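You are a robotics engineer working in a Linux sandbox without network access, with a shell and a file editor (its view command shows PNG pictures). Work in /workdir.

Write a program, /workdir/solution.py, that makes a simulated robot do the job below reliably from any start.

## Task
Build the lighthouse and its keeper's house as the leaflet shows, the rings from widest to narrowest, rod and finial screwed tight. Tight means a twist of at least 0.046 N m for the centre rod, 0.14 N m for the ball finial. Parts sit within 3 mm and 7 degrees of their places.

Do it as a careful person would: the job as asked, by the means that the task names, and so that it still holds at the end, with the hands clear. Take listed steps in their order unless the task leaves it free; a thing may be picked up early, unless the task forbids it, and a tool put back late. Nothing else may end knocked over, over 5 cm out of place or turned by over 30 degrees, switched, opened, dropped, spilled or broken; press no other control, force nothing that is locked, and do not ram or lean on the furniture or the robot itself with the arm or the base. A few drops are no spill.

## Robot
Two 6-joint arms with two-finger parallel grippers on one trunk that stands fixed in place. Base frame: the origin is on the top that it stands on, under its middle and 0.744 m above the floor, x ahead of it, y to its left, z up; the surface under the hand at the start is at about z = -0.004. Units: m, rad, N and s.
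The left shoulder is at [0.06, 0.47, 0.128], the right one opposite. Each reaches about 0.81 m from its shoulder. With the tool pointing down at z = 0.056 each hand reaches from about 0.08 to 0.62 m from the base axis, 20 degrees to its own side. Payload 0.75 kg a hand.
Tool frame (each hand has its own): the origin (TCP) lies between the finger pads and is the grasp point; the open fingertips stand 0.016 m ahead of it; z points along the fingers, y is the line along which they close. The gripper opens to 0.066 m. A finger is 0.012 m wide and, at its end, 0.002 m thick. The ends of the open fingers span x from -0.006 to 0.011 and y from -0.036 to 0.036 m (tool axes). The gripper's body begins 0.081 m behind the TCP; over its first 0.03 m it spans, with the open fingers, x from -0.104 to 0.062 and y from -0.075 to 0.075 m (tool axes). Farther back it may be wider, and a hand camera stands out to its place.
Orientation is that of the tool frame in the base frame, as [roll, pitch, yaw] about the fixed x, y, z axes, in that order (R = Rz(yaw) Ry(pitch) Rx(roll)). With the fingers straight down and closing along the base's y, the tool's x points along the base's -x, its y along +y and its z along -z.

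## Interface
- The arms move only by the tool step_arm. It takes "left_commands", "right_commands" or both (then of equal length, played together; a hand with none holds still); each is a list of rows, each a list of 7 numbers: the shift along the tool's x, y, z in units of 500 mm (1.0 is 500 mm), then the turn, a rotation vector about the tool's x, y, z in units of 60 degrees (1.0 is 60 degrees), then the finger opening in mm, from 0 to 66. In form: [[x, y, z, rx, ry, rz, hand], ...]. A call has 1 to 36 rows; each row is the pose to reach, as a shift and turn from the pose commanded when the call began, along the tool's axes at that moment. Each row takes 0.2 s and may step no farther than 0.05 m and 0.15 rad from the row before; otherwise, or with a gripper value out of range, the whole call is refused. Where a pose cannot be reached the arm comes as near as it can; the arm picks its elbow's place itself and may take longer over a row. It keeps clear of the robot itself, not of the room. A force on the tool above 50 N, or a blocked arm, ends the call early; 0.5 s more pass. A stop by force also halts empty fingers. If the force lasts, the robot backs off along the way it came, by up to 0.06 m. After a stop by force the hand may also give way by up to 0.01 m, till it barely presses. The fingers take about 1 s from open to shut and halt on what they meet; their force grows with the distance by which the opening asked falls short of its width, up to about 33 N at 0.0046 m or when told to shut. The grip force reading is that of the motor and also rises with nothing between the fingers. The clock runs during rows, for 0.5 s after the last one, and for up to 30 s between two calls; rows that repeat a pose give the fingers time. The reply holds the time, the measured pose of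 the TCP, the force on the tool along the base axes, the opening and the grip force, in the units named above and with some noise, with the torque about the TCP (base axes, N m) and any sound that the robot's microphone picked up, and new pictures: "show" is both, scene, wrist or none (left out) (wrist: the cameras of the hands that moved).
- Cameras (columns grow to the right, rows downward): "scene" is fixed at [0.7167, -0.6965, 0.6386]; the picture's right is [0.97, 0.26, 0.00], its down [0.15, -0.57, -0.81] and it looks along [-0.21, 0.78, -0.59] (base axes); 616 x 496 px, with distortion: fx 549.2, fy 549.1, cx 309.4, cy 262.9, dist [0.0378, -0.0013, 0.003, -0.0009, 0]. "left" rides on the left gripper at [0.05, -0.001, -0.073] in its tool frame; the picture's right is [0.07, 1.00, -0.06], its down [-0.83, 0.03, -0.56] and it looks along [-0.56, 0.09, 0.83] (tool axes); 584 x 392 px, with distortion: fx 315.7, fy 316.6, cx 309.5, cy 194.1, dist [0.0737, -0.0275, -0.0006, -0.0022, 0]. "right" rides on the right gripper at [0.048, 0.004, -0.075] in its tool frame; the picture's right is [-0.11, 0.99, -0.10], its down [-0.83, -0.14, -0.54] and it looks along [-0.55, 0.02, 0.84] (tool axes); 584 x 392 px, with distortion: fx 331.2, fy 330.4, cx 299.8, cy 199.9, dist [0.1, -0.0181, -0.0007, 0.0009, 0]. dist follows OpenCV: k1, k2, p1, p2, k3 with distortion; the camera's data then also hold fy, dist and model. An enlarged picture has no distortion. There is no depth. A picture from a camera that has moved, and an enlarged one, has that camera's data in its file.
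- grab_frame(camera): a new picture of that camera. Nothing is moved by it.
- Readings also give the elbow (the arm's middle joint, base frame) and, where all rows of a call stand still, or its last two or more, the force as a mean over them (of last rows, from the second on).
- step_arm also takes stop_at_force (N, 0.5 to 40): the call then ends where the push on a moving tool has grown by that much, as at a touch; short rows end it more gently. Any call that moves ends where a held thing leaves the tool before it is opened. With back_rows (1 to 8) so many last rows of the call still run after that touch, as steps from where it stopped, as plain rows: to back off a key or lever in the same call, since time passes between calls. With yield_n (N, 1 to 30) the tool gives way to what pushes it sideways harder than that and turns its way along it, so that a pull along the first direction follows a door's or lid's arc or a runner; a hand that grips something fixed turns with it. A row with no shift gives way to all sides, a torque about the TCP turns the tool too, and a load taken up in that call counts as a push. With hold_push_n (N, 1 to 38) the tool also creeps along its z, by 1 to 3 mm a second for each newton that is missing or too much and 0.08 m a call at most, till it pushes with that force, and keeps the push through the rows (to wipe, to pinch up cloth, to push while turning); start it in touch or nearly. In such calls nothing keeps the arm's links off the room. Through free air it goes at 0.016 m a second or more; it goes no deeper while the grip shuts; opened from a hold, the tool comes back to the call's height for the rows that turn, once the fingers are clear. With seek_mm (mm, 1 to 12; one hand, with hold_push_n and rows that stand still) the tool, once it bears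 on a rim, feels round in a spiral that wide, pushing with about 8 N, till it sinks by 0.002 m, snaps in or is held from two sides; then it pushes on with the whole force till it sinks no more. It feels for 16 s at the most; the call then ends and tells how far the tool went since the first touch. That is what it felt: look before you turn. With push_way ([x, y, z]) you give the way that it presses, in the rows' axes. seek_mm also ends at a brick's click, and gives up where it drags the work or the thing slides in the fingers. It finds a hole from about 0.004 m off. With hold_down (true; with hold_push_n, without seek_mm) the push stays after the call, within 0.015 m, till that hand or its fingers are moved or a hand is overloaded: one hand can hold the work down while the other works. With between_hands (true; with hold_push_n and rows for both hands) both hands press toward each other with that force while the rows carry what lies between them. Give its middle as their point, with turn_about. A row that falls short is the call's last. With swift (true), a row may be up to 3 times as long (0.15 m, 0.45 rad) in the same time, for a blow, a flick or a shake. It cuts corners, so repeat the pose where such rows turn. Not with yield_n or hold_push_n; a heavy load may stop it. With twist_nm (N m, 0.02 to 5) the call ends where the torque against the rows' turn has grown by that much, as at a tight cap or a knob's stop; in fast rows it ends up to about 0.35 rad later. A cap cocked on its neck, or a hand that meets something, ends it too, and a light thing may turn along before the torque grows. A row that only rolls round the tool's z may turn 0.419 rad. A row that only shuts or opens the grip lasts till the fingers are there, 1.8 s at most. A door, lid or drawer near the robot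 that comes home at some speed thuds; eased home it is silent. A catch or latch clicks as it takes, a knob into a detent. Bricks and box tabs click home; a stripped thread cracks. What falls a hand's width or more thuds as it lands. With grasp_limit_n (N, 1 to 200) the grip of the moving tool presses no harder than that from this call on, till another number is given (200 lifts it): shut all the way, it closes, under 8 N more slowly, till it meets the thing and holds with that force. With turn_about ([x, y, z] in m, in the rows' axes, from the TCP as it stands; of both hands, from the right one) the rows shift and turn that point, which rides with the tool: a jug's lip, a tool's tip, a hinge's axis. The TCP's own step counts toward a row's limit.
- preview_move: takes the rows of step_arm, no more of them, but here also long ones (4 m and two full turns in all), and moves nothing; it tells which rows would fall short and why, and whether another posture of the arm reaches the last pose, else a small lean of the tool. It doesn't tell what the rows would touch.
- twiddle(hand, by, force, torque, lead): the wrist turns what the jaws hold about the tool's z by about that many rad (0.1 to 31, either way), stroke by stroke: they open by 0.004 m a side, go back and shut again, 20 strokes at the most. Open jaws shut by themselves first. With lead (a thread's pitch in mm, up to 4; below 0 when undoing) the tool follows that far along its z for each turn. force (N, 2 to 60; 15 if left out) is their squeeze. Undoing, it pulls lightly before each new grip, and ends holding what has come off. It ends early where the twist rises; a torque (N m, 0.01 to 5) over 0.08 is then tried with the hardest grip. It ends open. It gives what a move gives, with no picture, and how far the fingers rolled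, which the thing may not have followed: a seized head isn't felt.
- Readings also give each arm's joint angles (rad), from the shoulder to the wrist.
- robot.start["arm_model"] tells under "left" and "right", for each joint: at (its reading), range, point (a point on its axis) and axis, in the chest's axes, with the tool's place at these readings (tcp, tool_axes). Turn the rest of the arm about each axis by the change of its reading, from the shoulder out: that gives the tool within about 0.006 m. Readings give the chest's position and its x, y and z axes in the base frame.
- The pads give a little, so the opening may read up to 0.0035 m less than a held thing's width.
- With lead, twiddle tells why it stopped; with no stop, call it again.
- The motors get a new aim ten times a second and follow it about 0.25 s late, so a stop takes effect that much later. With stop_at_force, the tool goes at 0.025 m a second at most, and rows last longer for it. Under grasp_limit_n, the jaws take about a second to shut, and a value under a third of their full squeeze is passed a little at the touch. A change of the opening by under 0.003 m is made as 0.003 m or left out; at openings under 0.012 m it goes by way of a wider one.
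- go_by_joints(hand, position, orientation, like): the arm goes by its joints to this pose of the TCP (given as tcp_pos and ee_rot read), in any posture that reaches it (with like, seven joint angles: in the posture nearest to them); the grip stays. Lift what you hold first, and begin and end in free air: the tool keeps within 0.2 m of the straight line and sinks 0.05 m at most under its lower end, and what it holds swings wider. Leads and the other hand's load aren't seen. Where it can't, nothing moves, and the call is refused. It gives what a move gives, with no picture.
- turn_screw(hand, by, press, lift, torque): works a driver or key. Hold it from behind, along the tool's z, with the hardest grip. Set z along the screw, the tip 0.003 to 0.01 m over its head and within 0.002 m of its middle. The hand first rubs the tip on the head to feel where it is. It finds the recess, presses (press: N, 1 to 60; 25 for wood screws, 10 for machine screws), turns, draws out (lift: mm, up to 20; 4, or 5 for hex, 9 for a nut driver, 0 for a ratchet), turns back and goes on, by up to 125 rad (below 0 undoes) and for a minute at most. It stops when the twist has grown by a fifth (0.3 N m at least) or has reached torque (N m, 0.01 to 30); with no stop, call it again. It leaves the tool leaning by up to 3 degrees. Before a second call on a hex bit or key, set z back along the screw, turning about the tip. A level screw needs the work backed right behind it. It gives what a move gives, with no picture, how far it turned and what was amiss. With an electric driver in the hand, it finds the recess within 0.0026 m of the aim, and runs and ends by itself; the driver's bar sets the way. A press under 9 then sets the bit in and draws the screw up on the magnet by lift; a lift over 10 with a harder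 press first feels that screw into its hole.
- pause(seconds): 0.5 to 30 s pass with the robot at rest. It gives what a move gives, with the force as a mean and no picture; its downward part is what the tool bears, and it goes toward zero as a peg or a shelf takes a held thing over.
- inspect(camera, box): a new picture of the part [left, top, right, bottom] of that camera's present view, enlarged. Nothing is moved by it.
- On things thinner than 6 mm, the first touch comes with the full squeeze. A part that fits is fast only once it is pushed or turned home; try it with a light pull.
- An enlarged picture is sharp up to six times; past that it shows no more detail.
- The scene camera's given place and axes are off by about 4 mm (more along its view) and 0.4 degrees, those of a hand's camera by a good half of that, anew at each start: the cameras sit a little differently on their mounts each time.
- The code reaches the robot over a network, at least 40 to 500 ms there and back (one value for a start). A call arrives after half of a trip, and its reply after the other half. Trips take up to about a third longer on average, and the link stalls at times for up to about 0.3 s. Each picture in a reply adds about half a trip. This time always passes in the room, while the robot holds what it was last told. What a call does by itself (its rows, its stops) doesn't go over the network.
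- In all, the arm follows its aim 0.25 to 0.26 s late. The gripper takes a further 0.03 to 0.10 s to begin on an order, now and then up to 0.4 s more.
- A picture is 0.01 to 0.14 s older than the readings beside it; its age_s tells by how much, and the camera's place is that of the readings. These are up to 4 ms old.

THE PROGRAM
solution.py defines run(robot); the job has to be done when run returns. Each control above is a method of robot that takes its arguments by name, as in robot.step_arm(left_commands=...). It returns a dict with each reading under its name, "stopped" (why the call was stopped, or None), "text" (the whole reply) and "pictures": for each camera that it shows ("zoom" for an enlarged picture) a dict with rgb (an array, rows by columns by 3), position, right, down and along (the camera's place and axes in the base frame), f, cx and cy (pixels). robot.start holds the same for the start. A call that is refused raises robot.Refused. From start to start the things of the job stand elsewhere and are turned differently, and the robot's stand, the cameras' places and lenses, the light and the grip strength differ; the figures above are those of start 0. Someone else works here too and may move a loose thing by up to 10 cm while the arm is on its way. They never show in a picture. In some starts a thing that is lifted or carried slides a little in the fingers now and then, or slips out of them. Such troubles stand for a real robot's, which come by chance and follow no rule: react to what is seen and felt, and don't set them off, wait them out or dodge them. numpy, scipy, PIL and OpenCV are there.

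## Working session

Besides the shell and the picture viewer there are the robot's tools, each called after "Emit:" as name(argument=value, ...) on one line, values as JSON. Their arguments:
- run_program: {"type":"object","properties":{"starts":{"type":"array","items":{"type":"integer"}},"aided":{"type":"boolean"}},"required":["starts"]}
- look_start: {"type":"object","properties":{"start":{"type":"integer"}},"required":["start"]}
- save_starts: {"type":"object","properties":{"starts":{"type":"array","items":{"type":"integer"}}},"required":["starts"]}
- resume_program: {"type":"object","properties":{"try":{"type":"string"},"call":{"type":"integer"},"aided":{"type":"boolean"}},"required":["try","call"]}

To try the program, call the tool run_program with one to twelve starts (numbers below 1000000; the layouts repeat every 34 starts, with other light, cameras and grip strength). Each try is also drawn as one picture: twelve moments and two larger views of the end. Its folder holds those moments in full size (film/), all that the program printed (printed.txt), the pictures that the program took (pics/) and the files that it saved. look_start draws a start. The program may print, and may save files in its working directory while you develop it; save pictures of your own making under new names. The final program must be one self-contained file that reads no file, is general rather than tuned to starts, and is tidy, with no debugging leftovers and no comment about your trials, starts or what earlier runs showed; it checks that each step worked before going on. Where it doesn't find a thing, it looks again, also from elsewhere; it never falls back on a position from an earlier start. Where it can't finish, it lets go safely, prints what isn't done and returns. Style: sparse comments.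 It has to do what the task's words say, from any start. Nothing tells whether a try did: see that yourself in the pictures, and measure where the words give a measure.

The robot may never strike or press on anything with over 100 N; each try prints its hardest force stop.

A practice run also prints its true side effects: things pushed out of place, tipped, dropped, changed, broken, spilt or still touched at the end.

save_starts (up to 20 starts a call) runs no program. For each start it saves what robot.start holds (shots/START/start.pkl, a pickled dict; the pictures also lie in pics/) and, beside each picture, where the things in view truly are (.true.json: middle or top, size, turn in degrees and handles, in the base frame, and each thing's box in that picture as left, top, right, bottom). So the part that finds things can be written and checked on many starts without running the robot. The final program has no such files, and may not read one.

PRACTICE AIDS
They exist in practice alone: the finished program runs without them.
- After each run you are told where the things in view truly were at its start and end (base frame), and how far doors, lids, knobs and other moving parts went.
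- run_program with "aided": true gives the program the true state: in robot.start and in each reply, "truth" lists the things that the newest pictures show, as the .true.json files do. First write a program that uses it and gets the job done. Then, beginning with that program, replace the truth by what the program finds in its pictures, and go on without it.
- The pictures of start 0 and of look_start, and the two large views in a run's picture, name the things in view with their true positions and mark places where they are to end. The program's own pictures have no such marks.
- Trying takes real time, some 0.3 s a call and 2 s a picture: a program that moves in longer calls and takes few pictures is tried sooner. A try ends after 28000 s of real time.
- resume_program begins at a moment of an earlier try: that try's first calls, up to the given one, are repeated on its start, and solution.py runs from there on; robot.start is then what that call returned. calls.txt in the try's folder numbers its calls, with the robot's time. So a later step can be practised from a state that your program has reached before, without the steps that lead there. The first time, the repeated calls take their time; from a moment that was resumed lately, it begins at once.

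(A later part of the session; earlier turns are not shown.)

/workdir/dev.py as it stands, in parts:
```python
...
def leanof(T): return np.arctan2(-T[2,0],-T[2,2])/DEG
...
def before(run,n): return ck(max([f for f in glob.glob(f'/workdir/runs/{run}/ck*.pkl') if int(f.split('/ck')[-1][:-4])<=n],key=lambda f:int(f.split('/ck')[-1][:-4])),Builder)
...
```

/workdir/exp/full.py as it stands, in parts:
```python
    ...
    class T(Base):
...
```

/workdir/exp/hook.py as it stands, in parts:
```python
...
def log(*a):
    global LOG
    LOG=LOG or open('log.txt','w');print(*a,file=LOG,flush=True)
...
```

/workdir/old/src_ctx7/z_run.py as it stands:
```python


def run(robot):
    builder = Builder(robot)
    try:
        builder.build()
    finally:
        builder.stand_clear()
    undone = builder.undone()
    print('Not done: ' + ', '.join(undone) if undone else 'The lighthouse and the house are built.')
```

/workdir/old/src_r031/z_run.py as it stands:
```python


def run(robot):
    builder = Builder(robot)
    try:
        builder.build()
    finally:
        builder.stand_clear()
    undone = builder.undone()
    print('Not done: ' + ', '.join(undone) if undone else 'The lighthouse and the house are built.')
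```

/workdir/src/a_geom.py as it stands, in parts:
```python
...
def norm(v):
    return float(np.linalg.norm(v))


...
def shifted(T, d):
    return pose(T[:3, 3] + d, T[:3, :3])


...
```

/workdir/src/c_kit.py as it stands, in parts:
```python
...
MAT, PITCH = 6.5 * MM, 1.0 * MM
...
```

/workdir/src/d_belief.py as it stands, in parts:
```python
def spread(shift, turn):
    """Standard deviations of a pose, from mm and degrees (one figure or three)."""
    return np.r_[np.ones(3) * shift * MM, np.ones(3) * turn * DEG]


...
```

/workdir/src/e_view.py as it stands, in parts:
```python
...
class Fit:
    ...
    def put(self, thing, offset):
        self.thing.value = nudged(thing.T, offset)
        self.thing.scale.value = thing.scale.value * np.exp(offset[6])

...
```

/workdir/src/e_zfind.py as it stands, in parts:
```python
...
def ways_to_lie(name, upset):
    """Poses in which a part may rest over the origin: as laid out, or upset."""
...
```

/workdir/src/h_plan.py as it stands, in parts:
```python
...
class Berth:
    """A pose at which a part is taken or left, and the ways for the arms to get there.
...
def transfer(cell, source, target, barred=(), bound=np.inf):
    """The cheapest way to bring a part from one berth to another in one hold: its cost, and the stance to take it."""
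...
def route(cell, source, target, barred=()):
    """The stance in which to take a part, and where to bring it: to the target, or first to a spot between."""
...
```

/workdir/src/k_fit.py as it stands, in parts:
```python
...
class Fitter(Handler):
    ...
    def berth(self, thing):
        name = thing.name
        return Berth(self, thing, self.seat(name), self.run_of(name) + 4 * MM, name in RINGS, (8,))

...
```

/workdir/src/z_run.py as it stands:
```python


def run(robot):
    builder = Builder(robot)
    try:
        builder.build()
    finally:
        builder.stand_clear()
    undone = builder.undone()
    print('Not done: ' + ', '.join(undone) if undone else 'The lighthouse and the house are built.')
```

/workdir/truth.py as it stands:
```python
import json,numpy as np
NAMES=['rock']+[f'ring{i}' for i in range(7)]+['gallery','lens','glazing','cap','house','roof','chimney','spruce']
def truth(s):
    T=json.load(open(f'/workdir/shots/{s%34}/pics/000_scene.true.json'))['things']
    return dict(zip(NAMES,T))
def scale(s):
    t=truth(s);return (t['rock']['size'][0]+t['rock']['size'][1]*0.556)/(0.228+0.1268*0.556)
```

```bash
cd /workdir && cat > t20.py <<'E'
from dev import *
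# can each upset part be brought home?
for n in sys.argv[1:]:
    n=n.replace('_',' ');k=int([l for l in open('runs/031_start160/log.txt') if l.strip().endswith('STEP '+n)][-1].split()[0][1:])
    W=ways_to_lie(n,True);seen=[]
    for w in W[2::24]+W[-1:]:
        if any(norm(w[2,:3]-s)<.01 for s in seen): continue
        seen.append(w[2,:3]);c=before('031_start160',k);t=c.things[n];c.put(n,shifted(w,(.52,-.3,c.table.T[2,3]+MAT)),spread(1,1));tg=c.berth(t);o=[];t0=time.time()
        try:
          for j in range(4):
            src=Berth(c,t,t.T);st,b=route(c,src,tg);o.append(f'{st.arm.side[0]}{leanof(st.grasp):.0f}({transfer(c,src,b)[0]:.0f})')
            if b is tg: break
            c.put(n,b.T,spread(1,1))
        except Setback: o.append('FAIL')
        print(n,w[2,:3],o,'%.0fs'%(time.time()-t0),flush=True)
E
(sleep 200; ./py t20.py spruce house roof chimney ring_1 ring_7 gallery lens glazing cap finial > v/t20.txt 2>&1 &) > /dev/null 2>&1 &
cat v/det.txt
```

```text
(no output)
```

Emit:
run_program(starts=[111,145,156,158,160,161], aided=true)

```text
start 111: the program ran to its end; ended at 144 s after 62 calls; force stops 0; side effects: none; picture: runs/033_start111/film.png
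truly, at the start (base frame, m): rock base middle [0.439, -0.007, 0.013], turned 84.0 degrees; tower ring middle [0.669, -0.22, 0.008], turned -179.0 degrees; tower ring middle [0.448, -0.182, 0.01], turned -20.0 degrees; tower ring middle [0.429, 0.152, 0.01], turned 10.0 degrees; tower ring middle [0.537, -0.288, 0.01], turned 48.0 degrees; tower ring middle [0.513, 0.26, 0.01], turned 39.0 degrees; tower ring middle [0.623, 0.073, 0.01], turned -115.0 degrees; tower ring middle [0.543, 0.105, 0.01], turned 125.0 degrees; gallery middle [0.391, -0.25, 0.007], turned -103.0 degrees; beacon lens middle [0.617, 0.271, 0.008], turned 164.0 degrees; lamp glazing middle [0.323, 0.245, 0.01], turned -37.0 degrees; tower roof middle [0.565, -0.369, 0.007], turned 45.0 degrees; keeper house middle [0.371, 0.315, 0.018], turned -113.0 degrees; house roof middle [0.458, -0.37, 0.012], turned -16.0 degrees; chimney middle [0.463, 0.378, 0.008], turned -72.0 degrees; toy spruce middle [0.493, -0.445, 0.028], turned -169.0 degrees
truly, at the end (base frame, m): rock base middle [0.439, -0.007, 0.013], turned 84.0 degrees; tower ring middle [0.669, -0.22, 0.008], turned -179.0 degrees; tower ring middle [0.448, -0.182, 0.01], turned -20.0 degrees; tower ring middle [0.429, 0.152, 0.01], turned 10.0 degrees; tower ring middle [0.537, -0.288, 0.01], turned 48.0 degrees; tower ring middle [0.513, 0.26, 0.01], turned 39.0 degrees; tower ring middle [0.623, 0.073, 0.01], turned -115.0 degrees; tower ring middle [0.543, 0.105, 0.01], turned 125.0 degrees; gallery middle [0.391, -0.25, 0.007], turned -103.0 degrees; beacon lens middle [0.617, 0.271, 0.008], turned 164.0 degrees; lamp glazing middle [0.323, 0.245, 0.01], turned -37.0 degrees; tower roof middle [0.565, -0.369, 0.007],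 turned 45.0 degrees; keeper house middle [0.371, 0.315, 0.018], turned -113.0 degrees; house roof middle [0.458, -0.37, 0.012], turned -16.0 degrees; chimney middle [0.463, 0.378, 0.008], turned -72.0 degrees; toy spruce middle [0.493, -0.445, 0.028], turned -169.0 degrees

start 145: the program ran to its end; ended at 106 s after 50 calls; force stops 0; side effects: none; picture: runs/033_start145/film.png
truly, at the start (base frame, m): rock base middle [0.439, -0.007, 0.013], turned 84.0 degrees; tower ring middle [0.669, -0.22, 0.008], turned -179.0 degrees; tower ring middle [0.448, -0.182, 0.01], turned -20.0 degrees; tower ring middle [0.429, 0.152, 0.01], turned 10.0 degrees; tower ring middle [0.537, -0.288, 0.01], turned 48.0 degrees; tower ring middle [0.513, 0.26, 0.01], turned 39.0 degrees; tower ring middle [0.623, 0.073, 0.01], turned -115.0 degrees; tower ring middle [0.543, 0.105, 0.01], turned 125.0 degrees; gallery middle [0.391, -0.25, 0.007], turned -103.0 degrees; beacon lens middle [0.617, 0.271, 0.008], turned 164.0 degrees; lamp glazing middle [0.323, 0.245, 0.01], turned -37.0 degrees; tower roof middle [0.565, -0.369, 0.007], turned 45.0 degrees; keeper house middle [0.371, 0.315, 0.018], turned -113.0 degrees; house roof middle [0.458, -0.37, 0.012], turned -16.0 degrees; chimney middle [0.463, 0.378, 0.008], turned -72.0 degrees; toy spruce middle [0.493, -0.445, 0.028], turned -169.0 degrees
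truly, at the end (base frame, m): rock base middle [0.439, -0.007, 0.013], turned 84.0 degrees; tower ring middle [0.669, -0.22, 0.008], turned -179.0 degrees; tower ring middle [0.448, -0.182, 0.01], turned -20.0 degrees; tower ring middle [0.429, 0.152, 0.01], turned 10.0 degrees; tower ring middle [0.537, -0.288, 0.01], turned 48.0 degrees; tower ring middle [0.513, 0.26, 0.01], turned 39.0 degrees; tower ring middle [0.623, 0.073, 0.01], turned -115.0 degrees; tower ring middle [0.543, 0.105, 0.01], turned 125.0 degrees; gallery middle [0.391, -0.25, 0.007], turned -103.0 degrees; beacon lens middle [0.617, 0.271, 0.008], turned 164.0 degrees; lamp glazing middle [0.323, 0.245, 0.01], turned -37.0 degrees; tower roof middle [0.565, -0.369, 0.007], turned 45.0 degrees; keeper house middle [0.371, 0.315, 0.018], turned -113.0 degrees; house roof middle [0.458, -0.37, 0.012], turned -16.0 degrees; chimney middle [0.463, 0.378, 0.008], turned -72.0 degrees; toy spruce middle [0.493, -0.445, 0.028], turned -169.0 degrees

start 156: the program ran to its end; ended at 335 s after 141 calls; force stops 0; side effects: none; picture: runs/033_start156/film.png
truly, at the start (base frame, m): rock base middle [0.405, -0.079, 0.013], turned 92.0 degrees; tower ring middle [0.479, -0.355, 0.01], turned 60.0 degrees; tower ring middle [0.383, -0.364, 0.01], turned -55.0 degrees; tower ring middle [0.278, -0.353, 0.005], turned -119.0 degrees; tower ring middle [0.412, 0.131, 0.01], turned -94.0 degrees; tower ring middle [0.601, -0.275, 0.01], turned -43.0 degrees; tower ring middle [0.506, 0.294, 0.01], turned -99.0 degrees; tower ring middle [0.558, -0.46, 0.01], turned 73.0 degrees; gallery middle [0.388, -0.267, 0.007], turned -60.0 degrees; beacon lens middle [0.594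, -0.087, 0.009], turned 20.0 degrees; lamp glazing middle [0.272, 0.186, 0.007], turned -37.0 degrees; tower roof middle [0.598, -0.166, 0.007], turned -138.0 degrees; keeper house middle [0.353, 0.235, 0.018], turned -100.0 degrees; house roof middle [0.35, 0.133, 0.013], turned 97.0 degrees; chimney middle [0.426, 0.288, 0.009], turned -159.0 degrees; toy spruce middle [0.548, -0.321, 0.027], turned -165.0 degrees
truly, at the end (base frame, m): rock base middle [0.404, -0.08, 0.013], turned 93.0 degrees; tower ring middle [0.403, -0.06, 0.027], turned -141.0 degrees; tower ring middle [0.383, -0.364, 0.01], turned -55.0 degrees; tower ring middle [0.278, -0.353, 0.005], turned -119.0 degrees; tower ring middle [0.412, 0.131, 0.01], turned -94.0 degrees; tower ring middle [0.601, -0.275, 0.01], turned -43.0 degrees; tower ring middle [0.506, 0.294, 0.01], turned -99.0 degrees; tower ring middle [0.558, -0.46, 0.01], turned 73.0 degrees; gallery middle [0.388, -0.267, 0.007], turned -60.0 degrees; beacon lens middle [0.594, -0.087, 0.009], turned 20.0 degrees; lamp glazing middle [0.272, 0.186, 0.007], turned -37.0 degrees; tower roof middle [0.598, -0.166, 0.007], turned -138.0 degrees; keeper house middle [0.353, 0.235, 0.018], turned -100.0 degrees; house roof middle [0.35, 0.133, 0.013], turned 97.0 degrees; chimney middle [0.426, 0.288, 0.009], turned -159.0 degrees; toy spruce middle [0.548, -0.321, 0.027], turned -165.0 degrees

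start 158: the program ran to its end; ended at 161 s after 76 calls; force stops 0; side effects: none; picture: runs/033_start158/film.png
truly, at the start (base frame, m): rock base middle [0.461, -0.049, 0.018], turned 71.0 degrees; tower ring middle [0.645, -0.148, 0.015], turned 84.0 degrees; tower ring middle [0.433, -0.226, 0.015], turned -59.0 degrees; tower ring middle [0.416, -0.306, 0.015], turned 70.0 degrees; tower ring middle [0.64, -0.04, 0.015], turned -152.0 degrees; tower ring middle [0.438, -0.452, 0.015], turned 35.0 degrees; tower ring middle [0.344, -0.411, 0.015], turned -51.0 degrees; tower ring middle [0.445, 0.274, 0.015], turned -39.0 degrees; gallery middle [0.454, 0.125, 0.012], turned 21.0 degrees; beacon lens middle [0.466, 0.334, 0.014], turned -180.0 degrees; lamp glazing middle [0.549, 0.218, 0.018], turned -140.0 degrees; tower roof middle [0.658, 0.243, 0.012], turned 28.0 degrees; keeper house middle [0.391, 0.237, 0.023], turned -104.0 degrees; house roof middle [0.32, -0.308, 0.016], turned -55.0 degrees; chimney middle [0.387, 0.393, 0.005], turned -176.0 degrees; toy spruce middle [0.528, -0.394, 0.033], turned 49.0 degrees
truly, at the end (base frame, m): rock base middle [0.461, -0.049, 0.018], turned 71.0 degrees; tower ring middle [0.645, -0.148, 0.015], turned 84.0 degrees; tower ring middle [0.433, -0.226, 0.015], turned -59.0 degrees; tower ring middle [0.416, -0.306, 0.015], turned 70.0 degrees; tower ring middle [0.64, -0.04, 0.015], turned -152.0 degrees; tower ring middle [0.438, -0.452, 0.015], turned 35.0 degrees; tower ring middle [0.344, -0.411, 0.015], turned -51.0 degrees; tower ring middle [0.445, 0.274, 0.015], turned -39.0 degrees; gallery middle [0.454, 0.125, 0.012], turned 21.0 degrees; beacon lens middle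 [0.466, 0.334, 0.014], turned -180.0 degrees; lamp glazing middle [0.549, 0.218, 0.018], turned -140.0 degrees; tower roof middle [0.658, 0.243, 0.012], turned 28.0 degrees; keeper house middle [0.391, 0.237, 0.023], turned -104.0 degrees; house roof middle [0.32, -0.308, 0.016], turned -55.0 degrees; chimney middle [0.469, -0.025, 0.032], turned 18.0 degrees; toy spruce middle [0.528, -0.394, 0.033], turned 49.0 degrees

start 160: the program ran to its end; ended at 476 s after 184 calls; force stops 0; side effects: none; picture: runs/033_start160/film.png
truly, at the start (base frame, m): rock base middle [0.421, -0.006, 0.019], turned 93.0 degrees; tower ring middle [0.57, -0.415, 0.016], turned -173.0 degrees; tower ring middle [0.284, 0.262, 0.014], turned -82.0 degrees; tower ring middle [0.358, -0.372, 0.01], turned 30.0 degrees; tower ring middle [0.633, -0.052, 0.016], turned -60.0 degrees; tower ring middle [0.553, 0.252, 0.016], turned 120.0 degrees; tower ring middle [0.536, 0.358, 0.016], turned 140.0 degrees; tower ring middle [0.664, -0.225, 0.016], turned 157.0 degrees; gallery middle [0.413, -0.215, 0.013], turned -94.0 degrees; beacon lens middle [0.494, 0.112, 0.014], turned 174.0 degrees; lamp glazing middle [0.333, 0.175, 0.019], turned -129.0 degrees; tower roof middle [0.435, -0.423, 0.013], turned 9.0 degrees; keeper house middle [0.333, 0.318, 0.024], turned 178.0 degrees; house roof middle [0.424, -0.304, 0.018], turned -19.0 degrees; chimney middle [0.332, 0.373, 0.014], turned -71.0 degrees; toy spruce middle [0.648, -0.337, 0.034], turned -8.0 degrees
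truly, at the end (base frame, m): rock base middle [0.422, -0.007, 0.019], turned 93.0 degrees; tower ring middle [0.57, -0.415, 0.016], turned -173.0 degrees; tower ring middle [0.284, 0.262, 0.014], turned -82.0 degrees; tower ring middle [0.358, -0.372, 0.01], turned 30.0 degrees; tower ring middle [0.633, -0.052, 0.016], turned -60.0 degrees; tower ring middle [0.553, 0.252, 0.016], turned 120.0 degrees; tower ring middle [0.536, 0.358, 0.016], turned 140.0 degrees; tower ring middle [0.664, -0.225, 0.016], turned 157.0 degrees; gallery middle [0.413, -0.215, 0.013], turned -94.0 degrees; beacon lens middle [0.494, 0.112, 0.014], turned 174.0 degrees; lamp glazing middle [0.333, 0.175, 0.019], turned -129.0 degrees; tower roof middle [0.42, 0.016, 0.031], turned -22.0 degrees; keeper house middle [0.333, 0.318, 0.024], turned 178.0 degrees; house roof middle [0.424, -0.304, 0.018], turned -19.0 degrees; chimney middle [0.332, 0.373, 0.014], turned -71.0 degrees; toy spruce middle [0.648, -0.337, 0.034], turned -8.0 degrees
Setback: lost sight of the cap

start 161: the program ran to its end; ended at 227 s after 101 calls; force stops 0; side effects: none; picture: runs/033_start161/film.png
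truly, at the start (base frame, m): rock base middle [0.419, 0.063, 0.019], turned 99.0 degrees; tower ring middle [0.408, -0.38, 0.014], turned 78.0 degrees; tower ring middle [0.285, 0.343, 0.01], turned -136.0 degrees; tower ring middle [0.351, -0.217, 0.014], turned -65.0 degrees; tower ring middle [0.511, 0.4, 0.016], turned 96.0 degrees; tower ring middle [0.52, -0.099, 0.016], turned 50.0 degrees; tower ring middle [0.65, -0.094, 0.015], turned 99.0 degrees; tower ring middle [0.37, 0.223, 0.016], turned 110.0 degrees; gallery middle [0.383, -0.106, 0.013], turned 107.0 degrees; beacon lens middle [0.599, 0.129, 0.015], turned 42.0 degrees; lamp glazing middle [0.55, 0.329, 0.019], turned -139.0 degrees; tower roof middle [0.547, -0.342, 0.013], turned 106.0 degrees; keeper house middle [0.419, 0.286, 0.024], turned 4.0 degrees; house roof middle [0.397, -0.29, 0.019], turned 47.0 degrees; chimney middle [0.374, 0.426, 0.015], turned 1.0 degrees; toy spruce middle [0.569, -0.272, 0.034], turned -97.0 degrees
truly, at the end (base frame, m): rock base middle [0.416, 0.064, 0.019], turned 100.0 degrees; tower ring middle [0.408, -0.38, 0.014], turned 78.0 degrees; tower ring middle [0.285, 0.343, 0.01], turned -136.0 degrees; tower ring middle [0.351, -0.217, 0.014], turned -65.0 degrees; tower ring middle [0.511, 0.4, 0.016], turned 96.0 degrees; tower ring middle [0.52, -0.099, 0.016], turned 50.0 degrees; tower ring middle [0.65, -0.094, 0.015], turned 99.0 degrees; tower ring middle [0.37, 0.223, 0.016], turned 110.0 degrees; gallery middle [0.411, 0.086, 0.031], turned -64.0 degrees; beacon lens middle [0.599, 0.129, 0.015], turned 42.0 degrees; lamp glazing middle [0.55, 0.329, 0.019], turned -139.0 degrees; tower roof middle [0.547, -0.342, 0.013], turned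 106.0 degrees; keeper house middle [0.419, 0.286, 0.024], turned 4.0 degrees; house roof middle [0.397, -0.29, 0.019], turned 47.0 degrees; chimney middle [0.374, 0.426, 0.015], turned 1.0 degrees; toy spruce middle [0.569, -0.272, 0.034], turned -97.0 degrees
Setback: lost sight of the gallery
```

```bash
cd /workdir; ls; wc -l src/*.py; cat v/det.txt | tail -40; echo ------; cat v/t20.txt | tail -60
```

```text
__pycache__
at.py
build.sh
cal_views.pkl
calib.py
det.sh
dev.py
dry.py
ed.py
exp
kin.py
layouts.pkl
lg.sh
lint.py
models.py
mont.py
obs_hand.pkl
obs_rock.pkl
obs_scene.pkl
old
pano
par.json
pics
py
resume.txt
runs
sh.py
shots
sk.py
solution.py
src
st.sh
start0
t1.py
t10.py
t11.py
t12.py
t13.py
t14.py
t15.py
t16.py
t17.py
t18.py
t19.py
t2.py
t20.py
t3.py
t4.py
t5.py
t6.py
t7.py
t8.py
t9.py
th.py
truth.py
v
   171 src/a_geom.py
   129 src/b_shape.py
   114 src/c_kit.py
   128 src/d_belief.py
   232 src/e_view.py
   100 src/e_zfind.py
   208 src/f_arm.py
   208 src/g_cell.py
   208 src/h_plan.py
   199 src/i_find.py
   179 src/j_hand.py
   250 src/k_fit.py
   109 src/l_job.py
    10 src/z_run.py
  2245 total
116  rod 1.08 su 0.3 n119 | rod 0.98 n111 su0.6 tilt 90
124  chimney 0.83 su 0.4 n 38 [-9. 6. -1.] tilt 89
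126 missing ['rock'] t 48.9 scale 0.987
126  mat 0.79 su16.0 n320 | mat 0.78 n320 su10.9 tilt 0
129  finial 0.78 su 2.8 n 22 tilt 91
130  rod 1.14 su 0.2 n103 | rod 1.05 n110 su3.5 tilt 90
158  chimney 0.76 su 4.4 n 37 [ 0. 4. -2.] tilt 92
165  rod 1.07 su 0.2 n121 | rod 1.00 n127 su0.6 tilt 90
54  rod 1.02 su 1.2 n102 | rod 0.94 n91 su1.1 tilt 92
56  chimney 0.81 su 1.3 n 34 [ 4. 4. -3.] tilt 91
59  rod 1.06 su 0.2 n125 | rod 0.98 n117 su1.6 tilt 90
66  rod 1.13 su 0.2 n105 | rod 1.04 n114 su3.8 tilt 90
90  chimney 0.88 su 6.3 n 29 [ 1. -20. 4.] tilt 86
65
------
spruce [-0.96  0.   -0.27] ['FAIL'] 374s
house [-1.  0.  0.] ['r72(6)', 'l30(1)'] 9s
house [1. 0. 0.] ['r-30(3)'] 1s
house [ 0. -1.  0.] ['r-42(3)', 'r30(1)'] 8s
house [0. 1. 0.] ['r58(3)', 'l30(1)'] 7s
house [ 0.  0. -1.] ['r-135(2)', 'l-42(3)'] 12s
roof [-1.  0.  0.] ['r66(10)', 'r30(6)'] 34s
roof [1. 0. 0.] ['r-30(5)'] 1s
```

```bash
cd /workdir; ./lg.sh 033_start145 poke; echo; ./lg.sh 033_start111 poke; cat exp/e22.py; cat lg.sh; cat build.sh
```

```text
#36 t88 r141 poke [27, 58, 70] [-0.4  0.5  4.4] [ 0.5  0.5  0.4 -0.   0.1  0. ]
#38 t90 r143 poke [21, 52, 65] [-7.4 -9.  -8.8] [ 0.7  0.7  0.6 -0.   0.1  0. ]
#40 t92 r146 poke [19, 51, 63] [ 7.2  9.3 10.5] [ 0.8  0.8  0.7 -0.   0.1  0. ]
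#42 t94 r149 poke [17, 48, 61] [3.3 5.6 8.3] [ 0.8  0.8  0.7 -0.   0.1  0. ]
#44 t97 r152 poke [13, 45, 58] [0.1 2.8 7.4] [ 0.8  0.8  0.8 -0.   0.1  0. ]
#46 t99 r156 poke [13, 45, 58] [ 9.3 14.7 12.2] [ 0.8  0.8  0.8 -0.   0.1  0. ]
#48 t102 r159 poke [7, 39, 52] [11.1 16.2  8. ] [ 0.8  0.8  0.8 -0.   0.1  0. ]
#50 t105 r162 poke [7, 39, 51] [17.1 23.5 15.7] [ 0.8  0.8  0.8 -0.   0.1  0. ]

#36 t107 r202 poke [19, 39, 47] [18.1  9.5  8.2] [ 0.5 -0.7  0.5 -0.4 -0.1  0.2]
#38 t110 r205 poke [14, 33, 41] [-7.3 -5.1 -2.7] [ 1.1 -1.   1.3 -0.4 -0.3  0.2]
#40 t113 r208 poke [12, 27, 35] [9.6 7.5 1.1] [ 2.  -1.5  2.2 -0.5 -0.4  0.2]
#42 t115 r211 poke [6, 22, 32] [3.4 2.6 0.9] [ 2.5 -2.   2.9 -0.5 -0.4  0.2]
#44 t118 r214 poke [0, 21, 30] [-3.9 -3.5 -4.6] [ 2.9 -2.3  3.4 -0.5 -0.4  0.2]
#46 t120 r217 poke [-4, 17, 25] [15.9 13.9  8.5] [ 3.5 -2.7  4.1 -0.6 -0.5  0.3]
#48 t123 r220 poke [-6, 11, 23] [-1.9 -2.6 -7.9] [-0.7  0.3 -0.8 -0.2 -0.1 -0. ]
#50 t126 r223 poke [-10, 12, 25] [14.9 13.6  7. ] [-1.8  1.2 -2.4 -0.1 -0.1 -0.1]
#52 t129 r226 poke [-15, 15, 27] [17.6 18.  10.5] [-2.2  1.4 -2.6  0.  -0.1 -0.2]
#54 t132 r229 poke [-17, 14, 27] [16.3 18.  10. ] [-2.   1.5 -2.5  0.  -0.1 -0.2]
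#56 t134 r232 poke [-15, 17, 30] [17.1 20.5 11.7] [-1.3  1.1 -1.5  0.1 -0.1 -0.1]
#58 t137 r235 poke [-13, 19, 32] [15.4 24.6 13.1] [-0.9  0.7 -1.1  0.1 -0.  -0.1]
#60 t140 r238 poke [-13, 19, 32] [15.8 23.3 12.2] [-0.9  0.6 -1.   0.1 -0.  -0.1]
#62 t143 r241 poke [-22, 10, 23] [10.2 15.7  5.8] [-0.8  0.6 -0.9  0.1  0.  -0.1]
HULL=Shape().block(box((-15,15),(-48,48),(0,))+box((-70,),(-40,40),(272,312))+box((17,),(-40,40),(290,322)))
BAR=Shape().block(box((-22,-2),(-20,20),(60,))+box((-68,-48),(-20,20),(290,)))
def poke(c,side):
    a=c.arms[1];lf=c.things['leaflet'];T0=lf.T;P=lf.point(lf.shape.skin);corner=min(lf.point(lf.shape.corners[:4]),key=lambda p:norm(p-a.chain.shoulder))
    def G(q): u=a.parts(q)[3];return [round(Thing('h',S,u.T,Scale(MM)).distance(P).min()/MM) for S in (HULL,UPPER_ARM,BAR)]
    w=np.arctan2(*(corner-a.chain.shoulder)[1::-1])
    q=np.array([w,0,0.7,0,0.6,0]) if not side else np.array([w-.7,.75,0.1,0,.6,0]);d=np.array([0,.04,-.04,0,0,0]) if not side else np.array([.04,0,0,0,0,0])
    c.travel(a,q)
    while G(q+d)[0]>15: q=q+d
    for k in range(14):
        a.follow([q,q,q]);c.belief.loosen(lf,spread((5,5,3),2));c.look(c.scene,[lf])
        c.say('poke',G(a.q),a.force,gap(T0,lf.T)/spread(1,1))
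        q=q+d
        if G(q)[2]<3 or norm(gap(T0,lf.T)/spread(8,3))>1: break
def hop(c,t,berths):
    src=Berth(c,t,t.T);best=(np.inf,None,None)
    for b in berths:
        cost,st=transfer(c,src,b,bound=best[0])
        if st: best=(cost,st,b)
    c.say('HOP',best[0],best[2].T[:3,3]/MM,best[2].T[:3,2]);c.take(t,best[1]);c.lift(best[1].arm);c.set_down(best[1].arm,best[2])
    c.robot.pause(seconds=3);c.regard([t],t.point(t.shape.corners));c.say('AT',c.err(t),(t.T-best[2].T)[:3,3]/MM);c.save()
def run(robot):
    global LEANS
    c=resumed(robot,traced(Builder));me=int(os.getcwd().split('start')[-1])
    try:
        for a in c.arms: a.jump(a.q-[0,.35,0,0,0,0])
        for a in c.arms: a.jump(c.parked(a))
        c.locate('spruce')
        while c.raw: c.calibrate(c.raw.pop())
        c.save()
        if me in(111,145): c.park(c.arms[0]);poke(c,me==111 or "SIDE" in os.environ)
        else:
            n={158:'chimney',156:'ring 1',159:'ring 6',160:'cap',161:'gallery',162:'roof',164:'glazing'}[me];t=c.things[n];T=t.T
            try:
              if n!='chimney':
                t.value=t.value@pose(R=ry(np.pi));B=list(itertools.islice(free_berths(c,t),150));t.value=t.value@pose(R=ry(np.pi))
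                hop(c,t,B)
                top=max([t.shape.corners[:,2].max()]+[z+h for _,z,h in t.shape.wires])
                F=pose(top*c.scale.value*EZ,ry(np.pi)) if n!='roof' else ways_to_lie(n,True)[-1]
                B=[Berth(c,t,b.T@F,.01,spares=(12,)) for b in itertools.islice(free_berths(c,t),300) if not c.on_rock(b.T[None,:3,3])[0]]
                L=LEANS;LEANS=FLIPS
                try: hop(c,t,B)
                finally: LEANS=L
            except Setback as e: c.note(e);c.recover()
            c.say('RECOVER');c.lost=[n];c.barred=[(None,np.eye(4))];c.todo=[n]
            home=Berth(c,t,c.things['rock'].place(25,0,ROCK_TOP) if n!='roof' else T,.01,spares=(12,));c.berth=lambda t:Berth(c,t,home.T,.01,spares=(12,))
            class Done(Exception): pass
            def fit(arm): c.set_down(arm,c.berth(t));c.say('UPRIGHT',c.err(t));raise Done
            c.fit=fit;c.save=lambda:0
            try: c.build()
            except Done: pass
            del c.fit,c.save,c.berth
    except Exception: log(traceback.format_exc())
    c.finish();c.save()
#!/bin/bash
# lg.sh run [pattern] [n]
grep -v '^   [0-9]' runs/$1*/log.txt | grep -E "${2:-.}" | tail -${3:-40} | cut -c1-190
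#!/bin/bash
cat src/[a-y]_*.py "${@:-src/z_run.py}" > solution.py; python3 -m py_compile solution.py
```

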